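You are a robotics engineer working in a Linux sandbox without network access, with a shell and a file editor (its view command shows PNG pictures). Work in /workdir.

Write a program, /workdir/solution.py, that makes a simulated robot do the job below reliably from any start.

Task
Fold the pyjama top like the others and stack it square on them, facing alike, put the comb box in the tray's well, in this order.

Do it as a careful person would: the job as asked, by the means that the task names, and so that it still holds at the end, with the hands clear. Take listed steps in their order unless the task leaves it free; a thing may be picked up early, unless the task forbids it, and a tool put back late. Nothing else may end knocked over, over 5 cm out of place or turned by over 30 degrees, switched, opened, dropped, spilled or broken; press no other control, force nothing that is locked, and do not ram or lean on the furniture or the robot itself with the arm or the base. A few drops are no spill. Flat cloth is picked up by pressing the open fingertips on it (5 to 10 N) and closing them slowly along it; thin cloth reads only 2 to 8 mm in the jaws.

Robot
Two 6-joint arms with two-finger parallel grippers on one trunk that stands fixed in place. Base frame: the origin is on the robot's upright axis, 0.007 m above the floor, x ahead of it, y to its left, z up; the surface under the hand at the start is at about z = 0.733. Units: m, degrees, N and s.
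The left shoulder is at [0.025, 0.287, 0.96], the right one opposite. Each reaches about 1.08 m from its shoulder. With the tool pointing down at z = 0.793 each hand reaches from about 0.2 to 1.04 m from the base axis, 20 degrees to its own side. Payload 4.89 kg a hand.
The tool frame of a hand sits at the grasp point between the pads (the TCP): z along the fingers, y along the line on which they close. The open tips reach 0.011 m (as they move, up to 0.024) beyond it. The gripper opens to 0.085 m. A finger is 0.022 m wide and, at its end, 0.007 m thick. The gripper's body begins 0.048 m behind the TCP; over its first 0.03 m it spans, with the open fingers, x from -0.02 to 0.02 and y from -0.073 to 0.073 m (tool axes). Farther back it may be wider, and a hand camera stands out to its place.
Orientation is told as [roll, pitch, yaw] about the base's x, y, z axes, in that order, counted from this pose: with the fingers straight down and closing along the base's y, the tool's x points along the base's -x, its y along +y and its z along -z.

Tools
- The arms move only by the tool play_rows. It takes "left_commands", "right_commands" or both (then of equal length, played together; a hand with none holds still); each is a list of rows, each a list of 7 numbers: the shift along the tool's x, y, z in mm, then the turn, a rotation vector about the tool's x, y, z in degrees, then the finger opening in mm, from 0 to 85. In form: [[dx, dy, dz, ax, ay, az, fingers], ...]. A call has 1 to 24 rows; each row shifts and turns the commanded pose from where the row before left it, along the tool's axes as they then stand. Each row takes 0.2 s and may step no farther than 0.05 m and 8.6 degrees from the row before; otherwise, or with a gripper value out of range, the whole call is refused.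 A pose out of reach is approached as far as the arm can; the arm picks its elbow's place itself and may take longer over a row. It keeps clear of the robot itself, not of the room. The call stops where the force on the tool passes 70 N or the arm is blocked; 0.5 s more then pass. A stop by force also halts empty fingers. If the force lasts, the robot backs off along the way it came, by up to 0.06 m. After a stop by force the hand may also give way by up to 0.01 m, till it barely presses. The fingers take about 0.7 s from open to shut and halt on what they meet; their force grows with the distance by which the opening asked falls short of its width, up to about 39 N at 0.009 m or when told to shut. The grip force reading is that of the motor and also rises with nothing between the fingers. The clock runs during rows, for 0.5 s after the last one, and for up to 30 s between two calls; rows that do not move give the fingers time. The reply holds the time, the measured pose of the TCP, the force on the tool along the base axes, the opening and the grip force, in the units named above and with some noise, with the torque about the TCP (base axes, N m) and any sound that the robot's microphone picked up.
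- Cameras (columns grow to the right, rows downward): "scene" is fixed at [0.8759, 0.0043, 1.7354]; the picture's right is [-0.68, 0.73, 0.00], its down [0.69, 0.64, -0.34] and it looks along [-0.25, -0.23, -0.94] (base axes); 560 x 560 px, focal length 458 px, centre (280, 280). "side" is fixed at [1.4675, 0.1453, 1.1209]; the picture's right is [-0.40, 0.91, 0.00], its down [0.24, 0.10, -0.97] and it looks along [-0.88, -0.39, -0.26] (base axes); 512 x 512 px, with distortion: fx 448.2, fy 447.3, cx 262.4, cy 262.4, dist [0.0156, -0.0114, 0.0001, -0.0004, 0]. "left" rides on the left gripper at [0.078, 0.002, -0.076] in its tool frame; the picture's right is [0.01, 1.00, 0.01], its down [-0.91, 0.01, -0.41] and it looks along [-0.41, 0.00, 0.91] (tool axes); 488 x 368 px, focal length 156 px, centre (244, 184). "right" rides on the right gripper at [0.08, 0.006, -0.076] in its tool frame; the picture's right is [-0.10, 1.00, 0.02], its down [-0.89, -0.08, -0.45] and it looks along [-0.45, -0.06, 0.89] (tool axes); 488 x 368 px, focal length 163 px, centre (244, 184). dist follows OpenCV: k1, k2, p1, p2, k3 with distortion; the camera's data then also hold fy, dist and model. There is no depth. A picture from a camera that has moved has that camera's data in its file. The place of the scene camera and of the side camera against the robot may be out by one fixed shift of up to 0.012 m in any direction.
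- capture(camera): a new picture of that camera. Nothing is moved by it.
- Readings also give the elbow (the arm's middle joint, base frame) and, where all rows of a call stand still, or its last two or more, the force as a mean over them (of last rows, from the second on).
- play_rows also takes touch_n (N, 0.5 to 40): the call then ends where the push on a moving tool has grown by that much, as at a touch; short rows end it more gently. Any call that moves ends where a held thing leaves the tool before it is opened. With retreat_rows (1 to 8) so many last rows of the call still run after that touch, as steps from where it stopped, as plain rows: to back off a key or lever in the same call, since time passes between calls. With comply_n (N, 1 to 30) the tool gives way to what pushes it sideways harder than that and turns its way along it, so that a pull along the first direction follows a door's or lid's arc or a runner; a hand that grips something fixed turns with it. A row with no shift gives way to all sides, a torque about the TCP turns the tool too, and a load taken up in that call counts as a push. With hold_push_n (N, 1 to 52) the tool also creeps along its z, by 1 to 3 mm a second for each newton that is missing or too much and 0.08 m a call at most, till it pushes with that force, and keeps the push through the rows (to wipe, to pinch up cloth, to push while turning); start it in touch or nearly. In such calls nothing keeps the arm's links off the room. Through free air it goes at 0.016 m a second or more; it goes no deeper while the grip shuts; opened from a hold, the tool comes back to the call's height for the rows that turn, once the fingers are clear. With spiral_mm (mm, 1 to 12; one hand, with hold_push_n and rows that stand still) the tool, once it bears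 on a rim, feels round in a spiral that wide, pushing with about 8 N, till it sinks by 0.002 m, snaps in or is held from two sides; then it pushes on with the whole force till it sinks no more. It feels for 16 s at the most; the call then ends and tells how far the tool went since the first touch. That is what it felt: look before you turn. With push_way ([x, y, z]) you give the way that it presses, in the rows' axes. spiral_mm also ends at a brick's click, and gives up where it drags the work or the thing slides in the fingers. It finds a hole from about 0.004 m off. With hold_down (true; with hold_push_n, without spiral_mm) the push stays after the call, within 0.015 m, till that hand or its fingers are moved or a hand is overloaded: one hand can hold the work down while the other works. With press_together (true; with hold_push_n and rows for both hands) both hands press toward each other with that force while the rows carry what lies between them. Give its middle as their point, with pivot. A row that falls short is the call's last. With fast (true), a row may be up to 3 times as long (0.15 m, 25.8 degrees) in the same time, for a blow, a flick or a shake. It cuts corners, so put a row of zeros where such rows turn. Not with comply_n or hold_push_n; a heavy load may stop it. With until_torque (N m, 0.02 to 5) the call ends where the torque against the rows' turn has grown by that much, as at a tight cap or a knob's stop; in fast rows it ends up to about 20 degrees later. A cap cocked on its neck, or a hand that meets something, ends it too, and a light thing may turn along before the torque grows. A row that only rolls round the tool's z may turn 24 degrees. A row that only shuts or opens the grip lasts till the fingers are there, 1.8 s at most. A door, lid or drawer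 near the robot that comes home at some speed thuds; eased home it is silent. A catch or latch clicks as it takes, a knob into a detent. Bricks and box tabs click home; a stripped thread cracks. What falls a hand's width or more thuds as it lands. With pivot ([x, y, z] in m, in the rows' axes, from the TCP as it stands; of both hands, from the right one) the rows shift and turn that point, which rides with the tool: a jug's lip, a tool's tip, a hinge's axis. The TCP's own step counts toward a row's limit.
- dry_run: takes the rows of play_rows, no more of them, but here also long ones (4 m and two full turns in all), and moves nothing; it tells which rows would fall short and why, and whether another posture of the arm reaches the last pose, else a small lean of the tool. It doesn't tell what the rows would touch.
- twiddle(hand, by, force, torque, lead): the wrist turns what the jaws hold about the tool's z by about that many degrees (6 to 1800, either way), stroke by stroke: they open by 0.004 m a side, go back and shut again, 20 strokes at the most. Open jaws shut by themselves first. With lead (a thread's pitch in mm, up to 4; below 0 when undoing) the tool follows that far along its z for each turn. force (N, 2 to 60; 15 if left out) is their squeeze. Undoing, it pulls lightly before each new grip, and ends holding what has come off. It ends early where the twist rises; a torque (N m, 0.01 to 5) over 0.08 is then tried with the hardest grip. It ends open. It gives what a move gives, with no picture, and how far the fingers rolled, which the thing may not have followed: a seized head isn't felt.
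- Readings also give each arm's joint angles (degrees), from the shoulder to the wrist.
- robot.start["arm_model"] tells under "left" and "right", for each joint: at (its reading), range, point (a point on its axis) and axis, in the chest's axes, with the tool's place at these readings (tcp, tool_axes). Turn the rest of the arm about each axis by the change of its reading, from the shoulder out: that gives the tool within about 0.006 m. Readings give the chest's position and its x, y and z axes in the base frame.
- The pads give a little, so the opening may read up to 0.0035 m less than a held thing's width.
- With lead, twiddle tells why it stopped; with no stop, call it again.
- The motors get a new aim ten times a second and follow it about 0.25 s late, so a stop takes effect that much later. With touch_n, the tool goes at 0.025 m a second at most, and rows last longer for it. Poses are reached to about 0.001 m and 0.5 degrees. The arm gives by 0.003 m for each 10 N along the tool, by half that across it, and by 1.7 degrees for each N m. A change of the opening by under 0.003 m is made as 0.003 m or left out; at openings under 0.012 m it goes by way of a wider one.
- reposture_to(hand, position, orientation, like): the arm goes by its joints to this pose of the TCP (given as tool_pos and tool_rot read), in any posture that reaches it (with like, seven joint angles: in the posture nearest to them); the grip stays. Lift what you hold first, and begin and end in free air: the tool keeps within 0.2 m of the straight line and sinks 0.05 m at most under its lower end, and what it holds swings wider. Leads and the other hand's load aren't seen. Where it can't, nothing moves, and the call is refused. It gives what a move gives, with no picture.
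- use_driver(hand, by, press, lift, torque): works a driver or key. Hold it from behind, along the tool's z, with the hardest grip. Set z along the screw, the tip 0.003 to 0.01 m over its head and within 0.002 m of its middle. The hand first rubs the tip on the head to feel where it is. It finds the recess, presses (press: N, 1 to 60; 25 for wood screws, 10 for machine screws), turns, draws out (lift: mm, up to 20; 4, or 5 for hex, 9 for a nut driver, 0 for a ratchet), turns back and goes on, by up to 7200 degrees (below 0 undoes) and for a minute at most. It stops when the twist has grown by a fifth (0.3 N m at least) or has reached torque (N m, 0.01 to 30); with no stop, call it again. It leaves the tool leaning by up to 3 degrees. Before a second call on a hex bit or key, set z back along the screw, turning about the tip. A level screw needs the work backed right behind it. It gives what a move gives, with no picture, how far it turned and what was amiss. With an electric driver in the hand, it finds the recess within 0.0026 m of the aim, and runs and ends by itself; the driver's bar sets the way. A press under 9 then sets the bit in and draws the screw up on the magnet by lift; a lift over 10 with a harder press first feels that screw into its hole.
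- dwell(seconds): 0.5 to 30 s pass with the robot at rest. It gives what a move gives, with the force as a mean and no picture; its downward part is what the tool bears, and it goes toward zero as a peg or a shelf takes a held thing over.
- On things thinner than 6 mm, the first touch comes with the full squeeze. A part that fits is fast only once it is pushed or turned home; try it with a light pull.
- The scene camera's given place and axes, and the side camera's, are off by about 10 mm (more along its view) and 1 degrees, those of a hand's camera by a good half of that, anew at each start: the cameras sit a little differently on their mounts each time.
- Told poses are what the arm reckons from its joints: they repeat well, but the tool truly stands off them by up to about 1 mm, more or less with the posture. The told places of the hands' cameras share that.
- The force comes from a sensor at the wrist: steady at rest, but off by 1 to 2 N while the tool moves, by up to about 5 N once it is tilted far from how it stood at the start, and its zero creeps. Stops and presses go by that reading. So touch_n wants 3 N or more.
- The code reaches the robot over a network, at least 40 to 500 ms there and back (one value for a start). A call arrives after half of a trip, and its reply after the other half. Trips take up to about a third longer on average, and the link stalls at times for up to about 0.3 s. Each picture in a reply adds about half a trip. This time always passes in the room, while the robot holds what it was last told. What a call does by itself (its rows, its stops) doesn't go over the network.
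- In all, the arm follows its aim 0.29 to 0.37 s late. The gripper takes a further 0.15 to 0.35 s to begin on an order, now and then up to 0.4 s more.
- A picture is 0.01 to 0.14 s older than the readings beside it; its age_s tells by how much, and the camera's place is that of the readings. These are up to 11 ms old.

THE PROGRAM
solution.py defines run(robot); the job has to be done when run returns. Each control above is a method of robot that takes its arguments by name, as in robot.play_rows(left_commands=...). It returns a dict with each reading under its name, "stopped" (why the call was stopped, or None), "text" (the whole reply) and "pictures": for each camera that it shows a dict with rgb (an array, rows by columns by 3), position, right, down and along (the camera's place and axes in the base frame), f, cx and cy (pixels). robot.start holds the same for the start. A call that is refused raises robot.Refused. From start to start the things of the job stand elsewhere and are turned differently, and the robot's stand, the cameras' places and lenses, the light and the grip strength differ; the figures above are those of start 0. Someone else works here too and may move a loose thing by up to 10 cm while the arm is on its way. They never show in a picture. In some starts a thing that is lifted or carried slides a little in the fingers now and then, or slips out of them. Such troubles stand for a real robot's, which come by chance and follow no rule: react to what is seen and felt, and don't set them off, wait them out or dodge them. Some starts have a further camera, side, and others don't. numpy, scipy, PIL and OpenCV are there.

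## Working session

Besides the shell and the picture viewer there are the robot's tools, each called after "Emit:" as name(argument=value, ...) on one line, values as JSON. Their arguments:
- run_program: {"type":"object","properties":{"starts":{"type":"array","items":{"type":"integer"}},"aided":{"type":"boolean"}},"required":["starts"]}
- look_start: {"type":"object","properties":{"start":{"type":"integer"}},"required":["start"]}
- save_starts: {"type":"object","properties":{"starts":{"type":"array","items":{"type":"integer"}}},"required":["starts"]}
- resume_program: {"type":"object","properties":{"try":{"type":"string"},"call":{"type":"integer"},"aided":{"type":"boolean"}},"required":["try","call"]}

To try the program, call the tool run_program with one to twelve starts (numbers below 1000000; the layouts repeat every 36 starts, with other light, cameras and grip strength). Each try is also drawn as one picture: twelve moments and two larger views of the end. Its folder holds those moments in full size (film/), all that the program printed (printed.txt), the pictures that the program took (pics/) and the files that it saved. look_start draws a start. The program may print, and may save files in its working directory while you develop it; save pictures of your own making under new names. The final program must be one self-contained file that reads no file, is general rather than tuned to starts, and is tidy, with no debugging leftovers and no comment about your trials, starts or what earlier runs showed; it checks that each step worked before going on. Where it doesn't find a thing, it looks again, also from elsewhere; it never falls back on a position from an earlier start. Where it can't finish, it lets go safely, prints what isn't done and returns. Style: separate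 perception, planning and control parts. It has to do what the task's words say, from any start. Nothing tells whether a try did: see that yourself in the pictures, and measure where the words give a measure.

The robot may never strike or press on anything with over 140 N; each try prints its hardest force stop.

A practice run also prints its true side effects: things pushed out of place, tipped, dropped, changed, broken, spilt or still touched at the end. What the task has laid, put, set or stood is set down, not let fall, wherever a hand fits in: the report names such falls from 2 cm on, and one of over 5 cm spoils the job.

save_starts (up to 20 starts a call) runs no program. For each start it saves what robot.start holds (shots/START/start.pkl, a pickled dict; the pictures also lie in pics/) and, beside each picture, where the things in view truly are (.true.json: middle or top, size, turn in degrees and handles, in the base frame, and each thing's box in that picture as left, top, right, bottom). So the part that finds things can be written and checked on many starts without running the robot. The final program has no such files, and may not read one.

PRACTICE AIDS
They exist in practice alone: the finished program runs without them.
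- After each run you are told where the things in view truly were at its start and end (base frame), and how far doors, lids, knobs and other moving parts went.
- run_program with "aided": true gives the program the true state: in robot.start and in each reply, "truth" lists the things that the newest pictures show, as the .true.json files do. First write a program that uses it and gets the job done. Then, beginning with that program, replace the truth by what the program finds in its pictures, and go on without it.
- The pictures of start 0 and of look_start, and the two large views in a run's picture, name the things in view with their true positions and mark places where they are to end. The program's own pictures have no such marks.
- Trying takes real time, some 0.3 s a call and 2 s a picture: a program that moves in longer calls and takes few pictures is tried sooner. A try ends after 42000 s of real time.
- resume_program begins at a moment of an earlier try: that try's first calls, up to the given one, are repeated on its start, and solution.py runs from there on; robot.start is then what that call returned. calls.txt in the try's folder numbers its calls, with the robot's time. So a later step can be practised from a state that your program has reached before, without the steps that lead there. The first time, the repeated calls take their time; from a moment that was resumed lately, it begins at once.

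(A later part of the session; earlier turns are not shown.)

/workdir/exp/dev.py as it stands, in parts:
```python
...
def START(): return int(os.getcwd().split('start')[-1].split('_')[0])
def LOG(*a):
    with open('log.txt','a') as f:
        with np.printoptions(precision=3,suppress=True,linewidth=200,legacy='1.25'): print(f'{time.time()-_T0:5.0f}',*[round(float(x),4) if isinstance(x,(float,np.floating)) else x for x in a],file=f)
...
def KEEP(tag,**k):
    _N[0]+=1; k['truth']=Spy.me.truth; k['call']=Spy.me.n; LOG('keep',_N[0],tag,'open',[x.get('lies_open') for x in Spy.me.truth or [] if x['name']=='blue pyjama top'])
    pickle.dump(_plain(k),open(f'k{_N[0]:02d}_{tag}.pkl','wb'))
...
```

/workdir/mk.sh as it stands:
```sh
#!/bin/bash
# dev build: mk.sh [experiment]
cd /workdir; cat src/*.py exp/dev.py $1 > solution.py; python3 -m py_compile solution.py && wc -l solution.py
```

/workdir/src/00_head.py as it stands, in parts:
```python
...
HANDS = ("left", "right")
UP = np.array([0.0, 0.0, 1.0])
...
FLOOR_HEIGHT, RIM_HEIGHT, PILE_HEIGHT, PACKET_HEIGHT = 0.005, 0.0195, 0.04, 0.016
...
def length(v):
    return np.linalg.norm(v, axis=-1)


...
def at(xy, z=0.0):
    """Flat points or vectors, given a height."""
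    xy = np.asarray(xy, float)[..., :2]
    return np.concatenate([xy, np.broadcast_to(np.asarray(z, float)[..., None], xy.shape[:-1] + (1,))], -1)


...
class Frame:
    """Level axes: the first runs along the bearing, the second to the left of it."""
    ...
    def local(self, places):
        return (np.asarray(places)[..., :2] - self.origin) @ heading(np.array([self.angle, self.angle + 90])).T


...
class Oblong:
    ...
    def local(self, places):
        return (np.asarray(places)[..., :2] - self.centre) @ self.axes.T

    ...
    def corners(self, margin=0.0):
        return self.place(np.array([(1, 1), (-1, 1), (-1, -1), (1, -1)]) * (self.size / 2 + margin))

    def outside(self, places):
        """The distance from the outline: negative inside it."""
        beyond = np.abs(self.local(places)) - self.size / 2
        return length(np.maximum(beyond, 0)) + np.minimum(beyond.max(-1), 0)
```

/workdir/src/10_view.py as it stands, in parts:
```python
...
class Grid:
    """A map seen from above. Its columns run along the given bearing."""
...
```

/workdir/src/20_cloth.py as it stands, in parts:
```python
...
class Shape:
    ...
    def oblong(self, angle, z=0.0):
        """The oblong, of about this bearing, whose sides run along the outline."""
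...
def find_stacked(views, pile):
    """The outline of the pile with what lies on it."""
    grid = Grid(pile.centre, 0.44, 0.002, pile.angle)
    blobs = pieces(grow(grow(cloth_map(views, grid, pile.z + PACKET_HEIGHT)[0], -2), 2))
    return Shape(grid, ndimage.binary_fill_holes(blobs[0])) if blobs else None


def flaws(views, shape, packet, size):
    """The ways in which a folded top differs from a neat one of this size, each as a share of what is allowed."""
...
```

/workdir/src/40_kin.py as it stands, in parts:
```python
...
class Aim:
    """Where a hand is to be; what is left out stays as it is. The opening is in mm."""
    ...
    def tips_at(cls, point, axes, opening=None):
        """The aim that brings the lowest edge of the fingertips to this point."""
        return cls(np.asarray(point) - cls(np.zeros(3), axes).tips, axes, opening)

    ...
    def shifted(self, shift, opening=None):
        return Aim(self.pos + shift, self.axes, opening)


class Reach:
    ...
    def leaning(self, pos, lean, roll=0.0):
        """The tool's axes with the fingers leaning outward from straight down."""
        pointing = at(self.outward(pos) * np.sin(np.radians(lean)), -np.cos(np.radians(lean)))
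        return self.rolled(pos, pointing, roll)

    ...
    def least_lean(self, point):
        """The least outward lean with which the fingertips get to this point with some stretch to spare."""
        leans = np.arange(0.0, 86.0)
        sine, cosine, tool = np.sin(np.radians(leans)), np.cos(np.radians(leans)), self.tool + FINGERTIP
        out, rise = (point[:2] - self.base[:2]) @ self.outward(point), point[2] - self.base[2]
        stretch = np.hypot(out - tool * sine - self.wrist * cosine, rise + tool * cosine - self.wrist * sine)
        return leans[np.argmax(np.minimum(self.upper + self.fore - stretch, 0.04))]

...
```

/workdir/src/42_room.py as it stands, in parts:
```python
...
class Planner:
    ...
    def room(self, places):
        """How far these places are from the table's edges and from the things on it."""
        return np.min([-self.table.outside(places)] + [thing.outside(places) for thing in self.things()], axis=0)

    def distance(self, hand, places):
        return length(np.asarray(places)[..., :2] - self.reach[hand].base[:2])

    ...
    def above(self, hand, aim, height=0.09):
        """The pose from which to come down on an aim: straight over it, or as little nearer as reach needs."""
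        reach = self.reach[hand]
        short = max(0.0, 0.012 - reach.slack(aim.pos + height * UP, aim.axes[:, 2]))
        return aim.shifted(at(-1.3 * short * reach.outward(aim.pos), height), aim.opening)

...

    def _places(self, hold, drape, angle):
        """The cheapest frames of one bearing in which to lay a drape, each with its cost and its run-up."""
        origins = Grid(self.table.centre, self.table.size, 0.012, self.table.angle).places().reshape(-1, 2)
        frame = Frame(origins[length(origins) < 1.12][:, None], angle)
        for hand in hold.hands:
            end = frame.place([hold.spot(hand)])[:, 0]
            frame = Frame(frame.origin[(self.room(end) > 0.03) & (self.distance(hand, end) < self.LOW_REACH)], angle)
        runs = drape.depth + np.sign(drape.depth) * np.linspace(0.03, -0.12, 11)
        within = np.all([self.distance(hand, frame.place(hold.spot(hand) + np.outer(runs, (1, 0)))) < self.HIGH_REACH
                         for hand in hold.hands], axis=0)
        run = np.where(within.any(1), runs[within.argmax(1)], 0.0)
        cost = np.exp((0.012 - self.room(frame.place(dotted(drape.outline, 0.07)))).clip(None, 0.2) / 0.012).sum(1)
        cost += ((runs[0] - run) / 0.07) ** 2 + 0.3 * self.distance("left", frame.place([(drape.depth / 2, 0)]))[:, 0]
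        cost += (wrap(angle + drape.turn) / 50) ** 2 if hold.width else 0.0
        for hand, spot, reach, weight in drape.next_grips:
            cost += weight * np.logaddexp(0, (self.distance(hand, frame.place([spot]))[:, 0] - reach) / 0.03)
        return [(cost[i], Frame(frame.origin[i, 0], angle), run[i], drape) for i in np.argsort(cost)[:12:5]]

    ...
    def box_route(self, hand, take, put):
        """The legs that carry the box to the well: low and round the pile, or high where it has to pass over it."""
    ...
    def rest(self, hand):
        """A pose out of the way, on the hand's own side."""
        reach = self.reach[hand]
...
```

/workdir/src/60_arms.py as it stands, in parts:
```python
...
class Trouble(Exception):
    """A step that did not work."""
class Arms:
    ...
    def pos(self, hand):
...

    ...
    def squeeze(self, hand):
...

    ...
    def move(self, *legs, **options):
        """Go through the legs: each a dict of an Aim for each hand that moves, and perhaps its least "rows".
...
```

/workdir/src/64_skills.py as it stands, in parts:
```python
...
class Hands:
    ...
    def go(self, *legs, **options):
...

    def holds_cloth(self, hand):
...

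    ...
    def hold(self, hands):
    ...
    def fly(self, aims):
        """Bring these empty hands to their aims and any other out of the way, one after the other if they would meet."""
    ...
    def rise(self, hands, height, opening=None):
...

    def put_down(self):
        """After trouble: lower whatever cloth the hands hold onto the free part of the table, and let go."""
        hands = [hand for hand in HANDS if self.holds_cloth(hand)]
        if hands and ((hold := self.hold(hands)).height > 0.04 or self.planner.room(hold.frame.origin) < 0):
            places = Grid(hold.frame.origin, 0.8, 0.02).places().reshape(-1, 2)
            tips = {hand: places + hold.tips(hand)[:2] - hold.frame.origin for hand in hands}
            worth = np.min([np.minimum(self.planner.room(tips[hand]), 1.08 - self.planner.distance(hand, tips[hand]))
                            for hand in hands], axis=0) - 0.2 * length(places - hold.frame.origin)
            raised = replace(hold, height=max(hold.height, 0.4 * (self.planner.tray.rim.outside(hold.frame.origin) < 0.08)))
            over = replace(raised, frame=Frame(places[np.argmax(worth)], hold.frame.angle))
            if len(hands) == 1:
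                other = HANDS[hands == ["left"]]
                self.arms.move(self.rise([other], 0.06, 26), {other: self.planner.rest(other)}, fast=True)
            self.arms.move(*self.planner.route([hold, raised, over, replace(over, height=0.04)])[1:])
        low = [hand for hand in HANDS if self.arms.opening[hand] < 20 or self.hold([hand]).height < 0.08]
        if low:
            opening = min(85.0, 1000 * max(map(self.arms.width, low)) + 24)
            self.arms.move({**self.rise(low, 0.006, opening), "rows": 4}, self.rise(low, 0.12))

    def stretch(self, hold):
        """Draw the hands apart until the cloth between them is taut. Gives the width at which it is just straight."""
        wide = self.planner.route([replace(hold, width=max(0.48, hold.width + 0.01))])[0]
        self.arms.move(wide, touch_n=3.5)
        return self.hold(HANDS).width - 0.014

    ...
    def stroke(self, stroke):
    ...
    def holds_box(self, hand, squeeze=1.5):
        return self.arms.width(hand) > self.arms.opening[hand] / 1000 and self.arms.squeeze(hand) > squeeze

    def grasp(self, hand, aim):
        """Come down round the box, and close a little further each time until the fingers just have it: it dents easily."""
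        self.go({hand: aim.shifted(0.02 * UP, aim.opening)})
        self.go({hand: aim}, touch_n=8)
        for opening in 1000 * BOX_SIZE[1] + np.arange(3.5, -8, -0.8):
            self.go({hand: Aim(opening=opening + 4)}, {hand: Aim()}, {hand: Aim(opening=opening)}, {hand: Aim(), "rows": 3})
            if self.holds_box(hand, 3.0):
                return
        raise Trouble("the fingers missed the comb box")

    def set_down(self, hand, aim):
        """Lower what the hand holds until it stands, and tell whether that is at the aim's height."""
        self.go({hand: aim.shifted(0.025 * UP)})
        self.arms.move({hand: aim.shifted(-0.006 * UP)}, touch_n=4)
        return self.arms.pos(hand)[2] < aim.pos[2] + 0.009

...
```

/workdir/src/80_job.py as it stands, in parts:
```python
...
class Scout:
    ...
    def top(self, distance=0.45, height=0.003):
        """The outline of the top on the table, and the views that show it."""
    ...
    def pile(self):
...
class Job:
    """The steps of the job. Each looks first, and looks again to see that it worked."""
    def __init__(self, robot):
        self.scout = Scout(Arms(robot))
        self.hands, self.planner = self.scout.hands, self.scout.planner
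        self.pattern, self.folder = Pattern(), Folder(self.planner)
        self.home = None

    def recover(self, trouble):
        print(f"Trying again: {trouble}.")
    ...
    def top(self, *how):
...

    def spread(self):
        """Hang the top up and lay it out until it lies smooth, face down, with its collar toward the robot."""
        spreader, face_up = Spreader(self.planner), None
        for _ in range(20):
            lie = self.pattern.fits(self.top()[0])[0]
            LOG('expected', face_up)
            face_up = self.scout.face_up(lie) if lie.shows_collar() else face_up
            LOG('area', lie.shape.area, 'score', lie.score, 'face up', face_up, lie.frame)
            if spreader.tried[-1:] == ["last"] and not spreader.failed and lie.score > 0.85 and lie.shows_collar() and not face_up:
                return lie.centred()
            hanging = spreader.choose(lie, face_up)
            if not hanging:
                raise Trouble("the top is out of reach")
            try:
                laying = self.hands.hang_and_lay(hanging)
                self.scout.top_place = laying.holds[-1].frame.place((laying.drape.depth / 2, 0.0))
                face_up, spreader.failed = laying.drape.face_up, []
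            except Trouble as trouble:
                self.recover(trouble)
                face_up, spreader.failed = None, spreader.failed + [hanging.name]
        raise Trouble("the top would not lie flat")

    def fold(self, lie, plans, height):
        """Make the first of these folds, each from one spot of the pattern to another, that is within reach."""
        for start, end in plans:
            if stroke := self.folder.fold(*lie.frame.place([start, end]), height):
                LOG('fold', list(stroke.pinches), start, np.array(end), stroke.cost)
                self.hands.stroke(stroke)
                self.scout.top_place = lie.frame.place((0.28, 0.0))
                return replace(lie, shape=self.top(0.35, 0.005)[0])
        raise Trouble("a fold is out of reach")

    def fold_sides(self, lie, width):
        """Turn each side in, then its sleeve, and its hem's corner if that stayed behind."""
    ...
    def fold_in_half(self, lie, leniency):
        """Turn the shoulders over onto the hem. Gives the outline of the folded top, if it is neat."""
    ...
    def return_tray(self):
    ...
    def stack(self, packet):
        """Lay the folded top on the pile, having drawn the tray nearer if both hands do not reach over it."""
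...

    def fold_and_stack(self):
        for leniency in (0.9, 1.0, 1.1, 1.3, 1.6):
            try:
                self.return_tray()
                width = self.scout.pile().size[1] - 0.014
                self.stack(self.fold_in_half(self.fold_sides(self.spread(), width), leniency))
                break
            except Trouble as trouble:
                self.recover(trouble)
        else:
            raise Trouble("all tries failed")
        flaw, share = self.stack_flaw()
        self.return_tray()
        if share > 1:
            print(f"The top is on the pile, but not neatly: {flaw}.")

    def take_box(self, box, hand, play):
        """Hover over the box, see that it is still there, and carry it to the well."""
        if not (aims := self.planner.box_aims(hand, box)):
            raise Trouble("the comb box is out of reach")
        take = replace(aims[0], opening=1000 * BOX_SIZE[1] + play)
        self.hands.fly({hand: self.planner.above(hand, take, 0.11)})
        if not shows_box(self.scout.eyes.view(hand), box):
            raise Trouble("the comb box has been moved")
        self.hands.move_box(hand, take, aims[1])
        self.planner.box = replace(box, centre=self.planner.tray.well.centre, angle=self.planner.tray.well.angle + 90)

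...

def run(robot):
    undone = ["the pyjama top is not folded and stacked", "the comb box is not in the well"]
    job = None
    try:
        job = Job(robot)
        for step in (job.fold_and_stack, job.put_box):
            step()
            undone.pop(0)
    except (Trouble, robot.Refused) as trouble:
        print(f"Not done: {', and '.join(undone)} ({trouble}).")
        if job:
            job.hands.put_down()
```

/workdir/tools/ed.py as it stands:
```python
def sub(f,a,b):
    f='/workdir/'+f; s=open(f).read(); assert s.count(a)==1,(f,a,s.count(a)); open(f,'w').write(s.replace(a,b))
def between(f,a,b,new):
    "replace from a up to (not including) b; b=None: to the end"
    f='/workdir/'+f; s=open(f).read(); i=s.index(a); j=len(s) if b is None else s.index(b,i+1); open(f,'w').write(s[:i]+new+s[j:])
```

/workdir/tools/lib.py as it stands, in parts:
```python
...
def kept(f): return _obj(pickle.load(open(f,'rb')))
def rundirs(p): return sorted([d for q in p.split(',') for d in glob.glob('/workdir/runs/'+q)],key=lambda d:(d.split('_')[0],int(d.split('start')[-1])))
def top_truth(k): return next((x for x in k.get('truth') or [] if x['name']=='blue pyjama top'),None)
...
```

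```bash
cd /workdir && cat src/40_kin.py src/12_calib.py && cat tools/stage.py tools/h1.py
```

```text
# =====================================================================================
# Planning: what the arms can reach
# =====================================================================================

@dataclass
class Aim:
    """Where a hand is to be; what is left out stays as it is. The opening is in mm."""
    pos: object = None
    axes: object = None
    opening: object = None

    @classmethod
    def tips_at(cls, point, axes, opening=None):
        """The aim that brings the lowest edge of the fingertips to this point."""
        return cls(np.asarray(point) - cls(np.zeros(3), axes).tips, axes, opening)

    @property
    def tips(self):
        return self.pos + FINGERTIP * self.axes[:, 2] - 0.011 * np.clip(5 * self.axes[2, 0], -1, 1) * self.axes[:, 0]

    def shifted(self, shift, opening=None):
        return Aim(self.pos + shift, self.axes, opening)


class Reach:
    """What one arm can reach: a shoulder on an upright axis, two links in a plane, and an offset wrist."""

    ROLL_LIMIT = 168.0

    def __init__(self, model, chest):
        points, axes = np.array(model["point"]), np.array(model["axis"])
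        normal = unit(axes[1])
        in_plane = lambda v: length(v - normal * (v @ normal))
        self.base = points[0] + chest
        self.upper, self.fore = in_plane(points[3] - points[1]), in_plane(points[4] - points[3])
        self.offset = (points[5] - points[0]) @ normal
        self.wrist = abs((points[6] - points[5]) @ axes[5])
        self.tool = abs((np.array(model["tcp"]) - points[5]) @ axes[6])

    def outward(self, point):
        """The flat direction in which the arm stretches when its wrist is over this point."""
        way = np.asarray(point)[..., :2] - self.base[:2]
        return heading(bearing(way) - np.degrees(np.arcsin(np.clip(self.offset / length(way), -1, 1))))

    def _wrist(self, pos, pointing):
        centre = pos - self.tool * pointing
        normal = at(across(self.outward(centre)))
        link = unit(np.cross(pointing, normal))
        return centre - self.wrist * link - self.offset * normal, link

    def slack(self, pos, pointing):
        """How much farther the arm could stretch from this pose."""
        return self.upper + self.fore - length(self._wrist(pos, pointing)[0] - self.base)

    def roll(self, pos, axes):
        """The last joint's turn from its middle."""
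        link = self._wrist(pos, axes[:, 2])[1]
        return np.degrees(np.arctan2(np.cross(link, axes[:, 0]) @ axes[:, 2], -link @ axes[:, 0]))

    def rolled(self, pos, pointing, roll):
        """The tool's axes for a pointing direction and a turn of the last joint."""
        x = turn_about(-pointing, roll) @ -self._wrist(pos, pointing)[1]
        return np.column_stack([x, np.cross(pointing, x), pointing])

    def leaning(self, pos, lean, roll=0.0):
        """The tool's axes with the fingers leaning outward from straight down."""
        pointing = at(self.outward(pos) * np.sin(np.radians(lean)), -np.cos(np.radians(lean)))
        return self.rolled(pos, pointing, roll)

    def yaw(self, aim):
        """The tool's yaw, were its outward lean taken away."""
        return self.roll(aim.pos, aim.axes) + bearing(self.outward(aim.pos))

    def holding(self, point, lean, yaw):
        """The aim that has the fingertips at this point."""
        roll = np.clip(yaw - bearing(self.outward(point)), -self.ROLL_LIMIT, self.ROLL_LIMIT)
        return Aim.tips_at(point, self.leaning(point, lean, roll))

    def least_lean(self, point):
        """The least outward lean with which the fingertips get to this point with some stretch to spare."""
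        leans = np.arange(0.0, 86.0)
        sine, cosine, tool = np.sin(np.radians(leans)), np.cos(np.radians(leans)), self.tool + FINGERTIP
        out, rise = (point[:2] - self.base[:2]) @ self.outward(point), point[2] - self.base[2]
        stretch = np.hypot(out - tool * sine - self.wrist * cosine, rise + tool * cosine - self.wrist * sine)
        return leans[np.argmax(np.minimum(self.upper + self.fore - stretch, 0.04))]

    def body(self, aim, opening=0.03):
        """The middles and radii of balls that fill the hand, its camera and the arm; the fingers come first."""
        half = opening / 2
        jaw = ((half, 0.013, 0.011), (half + 0.002, -0.008, 0.012), (half + 0.016, -0.035, 0.018), (0.046, -0.063, 0.022))
        hand = np.array([(0, side * y, z, radius) for y, z, radius in jaw for side in (1, -1)] +
                        [(0, 0, -0.075, 0.028), (0, 0, -0.115, 0.042), (0.078, 0, -0.088, 0.026), (0, 0, -0.17, 0.045),
                         (0, 0, -0.22, 0.05), (0, 0, -0.26, 0.05)])
        wrist, link = self._wrist(aim.pos, aim.axes[:, 2])
        way, normal = unit(wrist - self.base), unit(np.cross(UP, wrist - self.base))
        far = min(length(wrist - self.base), self.upper + self.fore)
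        foot = (far ** 2 + self.upper ** 2 - self.fore ** 2) / (2 * far)
        elbow = self.base + foot * way + np.sqrt(max(self.upper ** 2 - foot ** 2, 0)) * np.cross(way, normal)
        aside = self.offset * normal
        links = ((wrist + aside, wrist + aside + self.wrist * link, 0.05, 3), (wrist, wrist + aside, 0.05, 3),
                 (elbow, wrist, 0.048, 7), (elbow + 1.1 * aside, elbow, 0.065, 3), (self.base + aside, elbow + aside, 0.06, 6))
        arm = np.vstack([np.linspace([*a, radius], [*b, radius], count, endpoint=False) for a, b, radius, count in links])
        return np.vstack([aim.pos + hand[:, :3] @ aim.axes.T, arm[:, :3]]), np.r_[hand[:, 3], arm[:, 3]]


# =====================================================================================
# Perception: the table, and the hand cameras' errors from its grain
# =====================================================================================

def find_table(views, z):
    """The table's top: the oblong whose edges, brighter inside, fall on the same lines in all views."""
    grid = Grid((1.0, 0.0), (1.5, 2.2), 0.005)
    places = grid.places()
    slope, weight = np.zeros(places.shape), np.full(places.shape[:2], 0.1)
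    for view in views:
        rgb, seen = view.plan(grid, z)
        trust = grow(seen, -2) / (1 + (length(places - view.pos[:2]) / (view.pos[2] - z)) ** 2)
        slope += trust[..., None] * np.stack(np.gradient(blur(np.log(rgb.sum(-1)), 0.7))[::-1], -1).clip(-0.15, 0.15)
        weight += trust
    slope /= weight[..., None]
    places, slope = places[length(slope) > 0.03], slope[length(slope) > 0.03]

    def sides(way, usual):
        profile = np.bincount(np.round(places @ way / grid.step).astype(int) + 500, slope @ way, 1000)
        return max((np.max(score := profile[:-n] - profile[n:]), (np.argmax(score) - 500 + n / 2) * grid.step,
                    n * grid.step) for n in range(int(0.92 * usual / grid.step), int(1.08 * usual / grid.step)))

    fits = {angle: np.array([sides(heading(angle), TABLE_SIZE[0]), sides(heading(angle + 90), TABLE_SIZE[1])])
            for angle in np.arange(-30, 30, 0.4)}
    angle = max(fits, key=lambda angle: fits[angle][:, 0].sum())
    return Oblong(fits[angle][:, 1] @ heading(np.array([angle, angle + 90])), angle, fits[angle][:, 2], z)


def _grain(view, grid, z):
    """A map of the bare table's grain, and where it is sharp enough to be matched."""
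    rgb, seen = view.plan(grid, z)
    seen &= length(grid.places() - view.pos[:2]) < 1.4 * (view.pos[2] - z)
    share = blur(rgb / wood(rgb, seen), 1.5)
    bare = grow(seen & (share.mean(-1) > 0.7) & (np.ptp(share, axis=-1) < 0.13), -5)
    light = np.log(rgb.sum(-1))
    return blur(light, 0.8) - blur(light, 4.0), bare


def _match_patch(one, other, cell, half, search):
    """Where a patch of one map lies in the other, and a matrix that weighs how sure that is in each direction."""
    cut = lambda image, r: image[cell[1] - r:cell[1] + r + 1, cell[0] - r:cell[0] + r + 1]
    fit = cv2.matchTemplate(cut(other, half + search), cut(one, half), cv2.TM_CCOEFF_NORMED)
    _, best, _, (u, v) = cv2.minMaxLoc(fit)
    if best < 0.65 or not (0 < u < 2 * search and 0 < v < 2 * search):
        return None
    peak = fit[v - 1:v + 2, u - 1:u + 2].astype(float)
    slope = np.array([peak[1, 2] - peak[1, 0], peak[2, 1] - peak[0, 1]]) / 2
    twist = (peak[0, 2] + peak[2, 0] - peak[0, 0] - peak[2, 2]) / 4
    bend = np.array([[2 * best - peak[1, 0] - peak[1, 2], twist], [twist, 2 * best - peak[0, 1] - peak[2, 1]]])
    if np.linalg.eigvalsh(bend)[0] < 0.004:
        return None
    return cell + np.array([u, v]) - search + np.linalg.solve(bend, slope), np.linalg.cholesky(bend / (1.02 - best)).T


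def match_grain(views, z):
    """For each pair of views: the pixels in both that show the same spots of the table, and their weights."""
    grid, half, search = Grid((0.85, 0.0), (1.0, 1.6), 0.002), 16, 16
    maps = [_grain(view, grid, z) for view in views]
    rim = half + search
    cells = np.mgrid[rim:grid.columns - rim:24, rim:grid.rows - rim:24].reshape(2, -1).T
    usable = [ndimage.minimum_filter(bare, 2 * half + 1)[cells[:, 1], cells[:, 0]] for _, bare in maps]
    pairs = []
    for i, j in combinations(range(len(views)), 2):
        found = [(cell, *match) for cell in cells[usable[i] & usable[j]]
                 if (match := _match_patch(maps[i][0], maps[j][0], cell, half, search))]
        if len(found) >= 4:
            here, there, weights = map(np.array, zip(*found))
            pairs.append((i, j, views[i].project(at(grid.place(here), z)),
                          views[j].project(at(grid.place(there), z)), weights))
    return pairs


def calibrate(views, hands, z, doubt):
    """Each hand camera's error and the table's height (known to within doubt) that make the views agree."""
    pairs = match_grain(views, z)
    usual = np.array([0.006] * 3 + [0.01] * 3)
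    unpack = lambda x: (dict(zip(HANDS, x[:12].reshape(2, 6) * usual)), z + x[12] * doubt)

    def misses(x):
        errors, height = unpack(x)
        for view, hand in zip(views, hands):
            view.correct(errors[hand])
        return np.concatenate([np.zeros((0, 2))] + [
            np.einsum("nij,nj->ni", weights, views[i].cast(here, height) - views[j].cast(there, height))
            for i, j, here, there, weights in pairs]) / 0.001

    x = np.zeros(13)
    for tolerance in (20.0, 6.0, 2.0, 1.0, 0.6):
        trust = 1 / (1 + (length(misses(x))[:, None] / tolerance) ** 2)
        x = optimize.least_squares(lambda x: np.r_[(misses(x) * trust).ravel(), x], x, max_nfev=4).x
    DBG(n=len(trust), good=int((length(misses(x)) < 0.8).sum()), med=np.median(length(misses(x))))
    return unpack(x)
# stage.py runs [per] [which]: per attempt: flat top, strip, packet, pile (maps)
from lib import *
import lib,re
lib.DBG=lambda *a,**k:None
PAT=Pattern(); ims=[];lab=[]; per=int(sys.argv[2]) if len(sys.argv)>2 else 2; W=(sys.argv[3] if len(sys.argv)>3 else 'flat,strip,packet,pile').split(','); px=1880//(len(W)*per)
def mp(v,c,size,ang,z,box=None):
    g=Grid(c,size,size/px,ang); im=bgr(v.plan(g,z)[0]*175/v.wood[1])
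    if box is not None: poly(im,g,box,(0,255,255))
    return cv2.resize(up(im),(px,px))
def attempts(d):
    A=[];last=None;state=None
    for l in open(d+'/log.txt'):
        if m:=re.search(r'keep (\d+) (look|pile)',l):
            if m[2]=='look':
                last=int(m[1])
                if state=='half': A[-1]['packet']=last; state=None
            else:
                if not A: A.append({})
                A[-1]['pile']=int(m[1])
        w=l.split()[1] if len(l.split())>1 else ''
        if w=='area': state='area'
        if w=='fold' and (state=='area' or not A): A.append({'flat':last}); state=None
        if w=='strip': A[-1]['strip']=last
        if w=='half':
            state='half'
            if not A: A.append({})
    return A
if __name__=='__main__':
  for d in rundirs(sys.argv[1]):
    st=d.split('start')[1]; sv=sorted(glob.glob(f'/workdir/runs/*_start{st}/k01_survey.pkl'))[-1]; S=kept(sv); tab,tray=S['table'],S['tray']
    for P in attempts(d):
      fr=None
      if not any(P.get(e) for e in W): continue
      K=lambda e:kept(glob.glob(d+f'/k{P[e]:02d}_*')[0])
      if P.get('flat') and W!=['pile']: fr=PAT.fits(find_top(K('flat')['views'],tab,tray)[0])[0].centred().frame
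      for e in W:
        if P.get(e) is None: ims.append(np.zeros((px,px,3),'u1')); lab.append(st); continue
        k=K(e); v=k['views'][-1]; t=top_truth(k); h=f" h{1000*(t['top_z']-tab.z):.0f}" if t else ''
        if e=='pile': p=k['pile']; ims.append(mp(v,p.centre,.27,p.angle,p.z+.016,p.corners()))
        else:
            s,_=find_top(k['views'],tab,tray); a=wrap(2*fr.angle)/2 if fr else -10
            ims.append(mp(v,s.centre,.27,a,tab.z+.016) if e=='packet' else mp(v,fr.place((.19,0)),.46,a,tab.z+.005,fr.place([(0,.077),(.38,.077),(.38,-.077),(0,-.077)])))
        lab.append(f"{st}.{P[e]}{h}")
  cv2.imwrite('../view/a.png',mont(ims,len(W)*per,None,lab))
import sys; R=sys.argv[1]; sys.argv=sys.argv[:2]
from stage import *
for d in rundirs(R):
    st=d.split('start')[1]; S=kept(d+'/k01_survey.pkl'); tab,tray=S['table'],S['tray']; L=open(d+'/log.txt').read()
    for P in attempts(d):
        if 'packet' not in P: continue
        K=lambda e:kept(glob.glob(d+f'/k{P[e]:02d}_*')[0])
        fr=PAT.fits(find_top(K('flat')['views'],tab,tray)[0])[0].centred().frame; a,b=top_truth(K('strip')),top_truth(K('packet'))
        seg=L[L.index(f"keep {P['strip']} look"):L.index(f"keep {P['packet']} look")]; dr=float(re.search(r"drag': ([\d.]+)",seg)[1])
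        fr=Frame(fr.origin,fr.angle+180); loc=lambda p:(1000*fr.local(np.array(p)))
        rows=re.findall(r"l:(\[.*?\])(\[.*?\]) F.*?w([\d.]+) .*?r:(\[.*?\])(\[.*?\]) F.*?w([\d.]+)",seg); o=''
        i=[j for j,r in enumerate(rows) if float(r[2])<.012 and float(r[5])<.012]
        for r in(rows[i[0]],rows[i[-1]]):
            for p,q,w in(r[:3],r[3:]):
                ax=Rotation.from_euler("xyz",eval(q),degrees=True).as_matrix()*[-1,1,-1]; z=Frame(0,fr.angle).local(ax[:,2])
                o+=f" {np.degrees(np.arctan2(z[1],-ax[2,2])):3.0f}"+(f"/{np.degrees(np.arctan2(z[0],-ax[2,2])):2.0f}" if r is rows[i[-1]] else '')+f" w{1000*float(w):.1f}"
            o+=' |'
        h0,h1=(loc(t['own_corners'][:2]).mean(0) for t in(a,b))
        print(f"{st:>3}.{P['packet']} drag{dr:.2f} neck {loc(a['neck'])[1]:3.0f}->{loc(b['neck'])[1]:3.0f} x{loc(b['neck'])[0]+1000*dr:4.0f} hem dy{(h1-h0)[1]:4.0f} dx{(h1-h0)[0]+1000*dr:4.0f} |{o}",'again' if 'again' in seg else '')
```

```bash
cd /workdir/tools && cat > p1.py <<'E'
# final stack flaws with the current code, beside the truth
from lib import *
import lib
lib.DBG=lambda *a,**k:None
for d in rundirs(sys.argv[1]):
    for f in sorted(glob.glob(d+'/k*_pile.pkl')):
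        k=kept(f); p=k['pile']; v=k['views']; s=find_stacked(v,p); pk=s.oblong(p.angle,p.z+PACKET_HEIGHT); t=top_truth(k)
        if not pk: print(d[-8:],'no sides'); continue
        F=flaws(v,s,pk,p.size+0.003); F['askew']=np.abs(p.outside(pk.corners())).max()/0.025
        o=''
        if t: o=f"neck {np.round(1000*p.local(np.array(t['neck'])))} h{1000*(t['top_z']-p.z):.0f} size {t.get('size')}"
        print(d.split('start')[1].rjust(4),f[-12:-9],np.round(list(F.values()),2),np.round(1000*pk.size),np.round(1000*p.local(pk.centre)),round(pk.angle-p.angle,1),o)
E
python3 p1.py '024_*'; python3 - <<'E'
import sys; sys.argv=['x']
from lib import *
k=kept(sorted(glob.glob('/workdir/runs/024_start74/k*_pile.pkl'))[0])
for t in k['truth']: print(t)
E
```

```text
  73 k40 [0.54 0.71 0.13 0.3  0.29 0.18] [188. 170.] [-1.  2.] -0.8 neck [82. 18.] h43 size None
  74 k20 [1.24 0.49 0.28 0.3  0.23 0.26] [180. 179.] [-5. -1.] -1.2 neck [80.  0.] h39 size None
  75 k59 [0.92 0.98 0.85 1.79 0.29 0.63] [195. 188.] [5. 1.] -1.5 neck [90. 45.] h39 size None
  77 k20 [0.34 0.73 0.57 0.15 0.2  0.52] [185. 183.] [-8. -0.] -2.9 neck [80. -5.] h46 size None
  80 k47 [0.92 0.84 0.43 0.6  0.2  0.57] [198. 181.] [-2.  1.] 4.6 neck [91. 25.] h34 size None
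  83 k20 [0.3  0.83 0.45 0.15 0.23 0.51] [193. 163.] [ 3. -1.] -3.7 neck [94. -5.] h50 size None
  85 k23 [0.86 0.51 0.04 0.   0.28 0.16] [189. 172.] [-1. -1.] -0.2 neck [81. -1.] h41 size None
  92 k51 [0.53 0.63 0.54 0.   0.15 0.33] [199. 165.] [1. 1.] 0.6 neck [87.  1.] h39 size None
  94 k42 [0.58 0.5  0.3  0.45 0.27 0.53] [188. 168.] [-11.   1.] -0.2 neck [74.  8.] h39 size None
  99 k54 [0.43 1.05 0.43 0.3  0.3  0.39] [192. 184.] [ 3. -1.] -0.0 neck [94. 15.] h38 size None
 100 k69 [1.1  0.48 0.6  0.3  0.25 0.46] [202. 164.] [ 1. -1.] -2.2 neck [ 88. -15.] h52 size None
 103 k18 [0.31 0.55 0.22 0.6  0.26 0.5 ] [189. 174.] [-2.  6.] 1.7 neck [88.  5.] h38 size None
{'name': 'blue pyjama top', 'centre': [0.838, -0.156, 0.785], 'corners': [[0.835, -0.038, 0.787], [0.723, -0.162, 0.78], [0.867, -0.285, 0.783], [0.954, -0.142, 0.781]], 'top_z': 0.808, 'own_corners': [[0.895, -0.201, 0.785], [0.897, -0.242, 0.79], [0.867, -0.146, 0.792], [0.841, -0.188, 0.787]], 'lies_open': 0.28, 'neck': [0.907, -0.213, 0.79]}
{'name': 'comb box', 'centre': [0.867, -0.437, 0.74], 'size': [0.107, 0.031, 0.019], 'yaw': -111.0, 'tilt': 0, 'foot_top_z': [0.73, 0.749]}
{'name': "tray's well", 'top': [0.728, -0.054, 0.735], 'size': [0.206, 0.065], 'yaw': -132.0}
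{'name': 'folded pyjama top', 'centre': [0.846, -0.156, 0.762], 'corners': [[0.815, -0.044, 0.756], [0.731, -0.143, 0.755], [0.845, -0.27, 0.755], [0.954, -0.143, 0.771]], 'top_z': 0.775}
{'name': 'folded pyjama top', 'centre': [0.85, -0.164, 0.744], 'corners': [[0.852, -0.049, 0.749], [0.734, -0.146, 0.741], [0.846, -0.278, 0.736], [0.96, -0.189, 0.751]], 'top_z': 0.755}
{'name': 'bamboo tray', 'centre': [0.826, -0.142, 0.74], 'size': [0.219, 0.341, 0.02], 'yaw': -132.0, 'tilt': 0, 'foot_top_z': [0.731, 0.75]}
```

```bash
cd /workdir/tools && python3 stage.py '024_*' 6 pile
```

```text
(no output)
```

View /workdir/view/a.png

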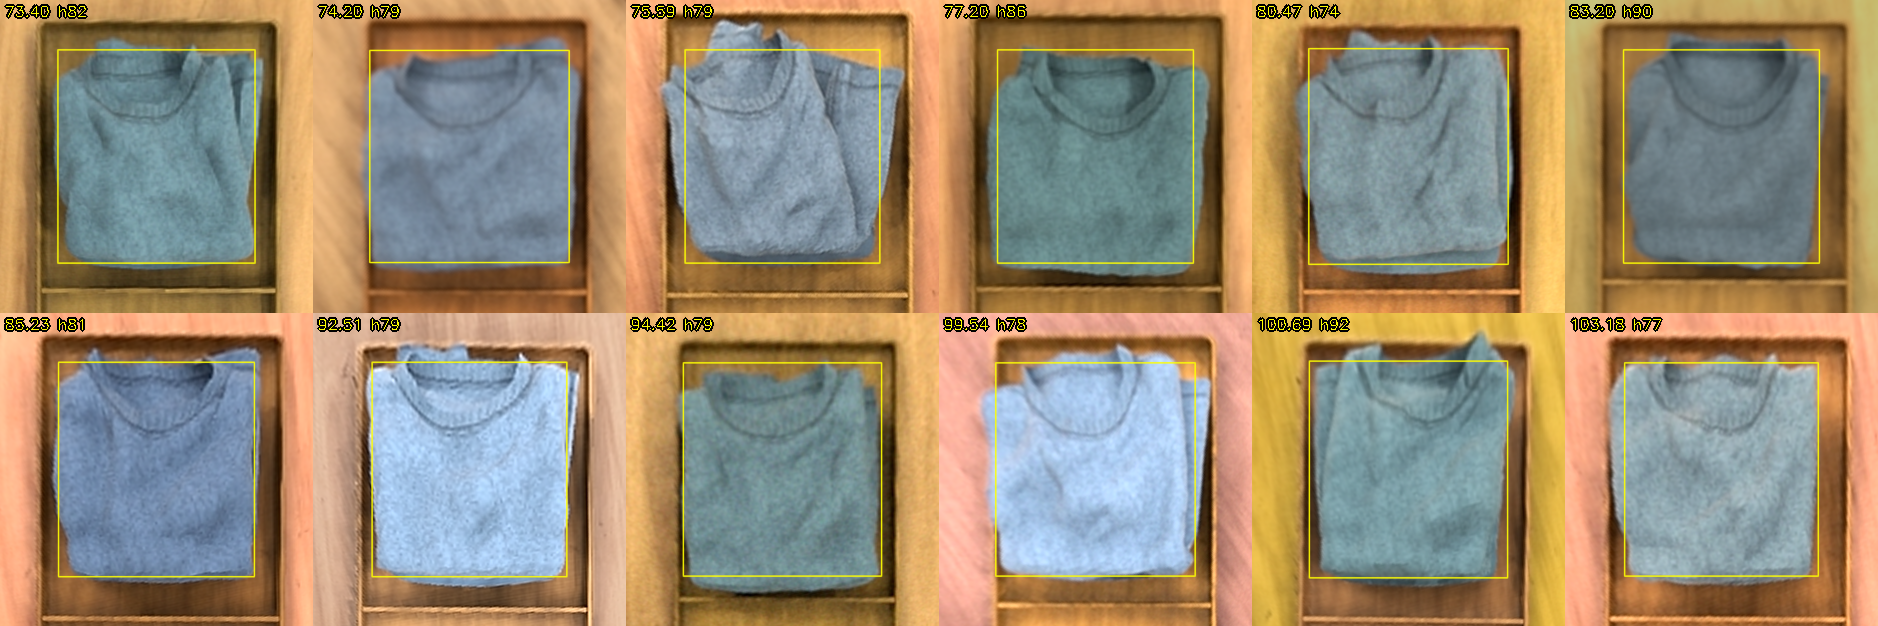

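```bash
cd /workdir/tools && python3 - <<'E'
from ed import *
f='src/64_skills.py'
between(f,'    def put_down(self):','    def stretch(','''    def put_down(self):
        """Lower whatever the hands hold onto the free part of the table, and let go."""
        boxed = [hand for hand in HANDS if self.holds_box(hand)]
        hands, height = (boxed, 0.004) if boxed else ([hand for hand in HANDS if self.holds_cloth(hand)], 0.04)
        if hands and ((hold := self.hold(hands)).height > height + 0.003 or self.planner.tray.rim.outside(hold.frame.origin) < 0):
            if len(hands) == 1:
                other = HANDS[hands == ["left"]]
                self.arms.move(self.rise([other], 0.06, 26), {other: self.planner.rest(other)}, fast=True)
            self.arms.move(*self.planner.way_down(hold, height))
        low = [hand for hand in HANDS if self.arms.opening[hand] < 20 or self.hold([hand]).height < 0.08]
        if low:
            opening = min(85.0, 1000 * max(map(self.arms.width, low)) + (9 if boxed else 24))
            self.arms.move({**self.rise(low, 0.006, opening), "rows": 4}, self.rise(low, 0.12))

    def pluck(self, hand, aim):
        """Feel down onto cloth that lies on the tray, pinch up its topmost layer, and take it to the table."""
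        self.fly({hand: self.planner.above(hand, aim, 0.14)})
        self.go({hand: aim.shifted(0.09 * UP)})
        self.arms.move({hand: aim}, touch_n=3)
        self.arms.move({hand: Aim(opening=0), "rows": 6}, {hand: Aim(), "rows": 3})
        self.go(self.rise([hand], 0.1))
        self.put_down()

''')
sub(f,'''        return self.arms.width(hand) > self.arms.opening[hand] / 1000 and self.arms.squeeze(hand) > squeeze
''','''        return 1000 * self.arms.width(hand) > self.arms.opening[hand] > 20 and self.arms.squeeze(hand) > squeeze
''')
sub(f,'''            self.go({hand: Aim(opening=opening + 4)}, {hand''','''            self.arms.move({hand: Aim(opening=opening + 4)}, {hand''')
between(f,'    def set_down(',None,'''    def carry_box(self, hand, legs):
        for leg in legs:
            if self.arms.move(leg) and self.holds_box(hand):
                self.go(leg)
            if not self.holds_box(hand):
                raise Trouble("the comb box slipped out")

    def set_down(self, hand, aim):
        """Lower the box until it stands, and tell whether that is at the aim's height."""
        self.carry_box(hand, [{hand: aim.shifted(0.025 * UP)}])
        self.arms.move({hand: aim.shifted(-0.006 * UP)}, touch_n=4)
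        return self.arms.pos(hand)[2] < aim.pos[2] + 0.009

    def move_box(self, hand, take, put):
        """Carry the box to the well and stand it there; if it meets something on the way down, take it back."""
        self.grasp(hand, take)
        route = self.planner.box_route(hand, replace(take, opening=None), put)
        self.carry_box(hand, route)
        if not self.set_down(hand, put):
            self.carry_box(hand, route[::-1])
            self.set_down(hand, take)
        opening = 1000 * self.arms.width(hand) + 9
        self.go({**self.rise([hand], 0.001, opening), "rows": 2}, {hand: Aim(), "rows": 3}, self.rise([hand], 0.12))
''')
f='src/42_room.py'
sub(f,'''    def _places(self, hold, drape, angle):''','''    def way_down(self, hold, height):
        """The legs that take a load clear of the tray and lower it to this height where the table has most room."""
        places = Grid(hold.frame.origin, 0.8, 0.02).places().reshape(-1, 2)
        tips = {hand: places + hold.tips(hand)[:2] - hold.frame.origin for hand in hold.hands}
        worth = np.min([np.minimum(self.room(tips[hand]), 1.08 - self.distance(hand, tips[hand])) for hand in tips], axis=0)
        best = places[np.argmax(worth - 0.2 * length(places - hold.frame.origin))]
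        crosses = self.tray.rim.outside(np.linspace(hold.frame.origin, best)).min() < 0.08
        raised = replace(hold, height=max(hold.height, (0.06 + 9 * height) * crosses))
        over = replace(raised, frame=Frame(best, hold.frame.angle))
        return self.route([hold, raised, over, replace(over, height=height)])[1:]

    def _places(self, hold, drape, angle):''')
f='src/80_job.py'
sub(f,'''        self.home = None

    def recover''','''        self.home, self.stacked = None, False

    def recover''')
sub(f,'''    def spread(self):''','''    def clear_tray(self):
        """Take the top back to the table if it has been stacked, or has fallen onto the tray."""
        for _ in range(4):
            tray, views = self.scout.tray()
            shape = find_stacked(views, tray.pile)
            stray = shape.places[(tray.pile.outside(shape.places) > 0.03) & (tray.rim.outside(shape.places) < 0)] if shape else []
            LOG('stray', len(stray), self.stacked)
            if not (self.stacked or len(stray) > 200) or self.scout.top()[0]:
                self.stacked = False
                return
            place = at(stray[np.argmin(length(stray - stray.mean(0)))] if len(stray) > 200 else tray.pile.centre, self.planner.table.z)
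            reach = self.planner.reach["right"]
            self.hands.pluck("right", Aim.tips_at(place, reach.leaning(place, reach.least_lean(place)), 30))
        raise Trouble("the top would not come off the tray")

    def spread(self):''')
sub(f,'''        self.hands.stroke(stroke)

    def stack_flaw''','''        self.stacked = True
        self.hands.stroke(stroke)

    def stack_flaw''')
between(f,'    def fold_and_stack(','    def take_box(','''    def fold_and_stack(self):
        width = self.scout.pile().size[1] - 0.014
        for leniency in (0.9, 0.95, 1.0, 1.0, 1.1, 1.2, 1.6):
            try:
                self.clear_tray()
                self.return_tray()
                self.stack(self.fold_in_half(self.fold_sides(self.spread(), width), leniency))
                flaw, share = self.stack_flaw()
                if share < leniency + 0.4:
                    return
                raise Trouble(f"the top lies badly on the pile: {flaw}")
            except Trouble as trouble:
                self.recover(trouble)
        self.return_tray()
        raise Trouble("all tries failed")

''')
between(f,'def run(robot):',None,'''def run(robot):
    steps = [(Job.fold_and_stack, "the pyjama top is not neatly folded and stacked"),
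             (Job.return_tray, "the tray may not be back in its place"),
             (Job.put_box, "the comb box is not in the well"),
             (Job.withdraw, "the hands are not at rest")]
    job = None
    try:
        job = Job(robot)
        while steps:
            steps[0][0](job)
            steps.pop(0)
    except (Trouble, robot.Refused) as trouble:
        print(f"Stopped, as {trouble}: {'; '.join(undone for _, undone in steps)}.")
        if job:
            job.hands.put_down()
''')
sub(f,'''                self.recover(trouble)
        raise Trouble("all tries failed")


def run''','''                self.recover(trouble)
        raise Trouble("all tries failed")

    def withdraw(self):
        self.hands.fly({})


def run''')
E
cd /workdir; cat > exp/e19.py <<'E'

def _w(self):
    self.hands.fly({}); LOG('DONE')
    if START()%3==0:
        self.stacked=True
        self.clear_tray(); tray,views=self.scout.tray(); KEEP('after',views=views,pile=tray.pile)
Job.withdraw=_w
E
./mk.sh exp/e19.py; python3 - <<'E'
used=[0,1,2,3,4,5,6,7,9,11,15,17,18,19,20,21,22,25,26,27,28,30,31,32,38,41,47,53,57,60,62,63,64,67,73,74,75,77,80,83,85,92,94,99,100,103,109,111]
full=[73,74,75,77,80,83,85,92,94,99,100,103]
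print(sorted(x%36 for x in full)); print([l for l in range(36) if l not in [x%36 for x in used]])
E
```

```text
2061 solution.py
[1, 2, 3, 5, 8, 11, 13, 20, 22, 27, 28, 31]
[10, 12, 14, 16, 23, 29, 33, 34, 35]
```

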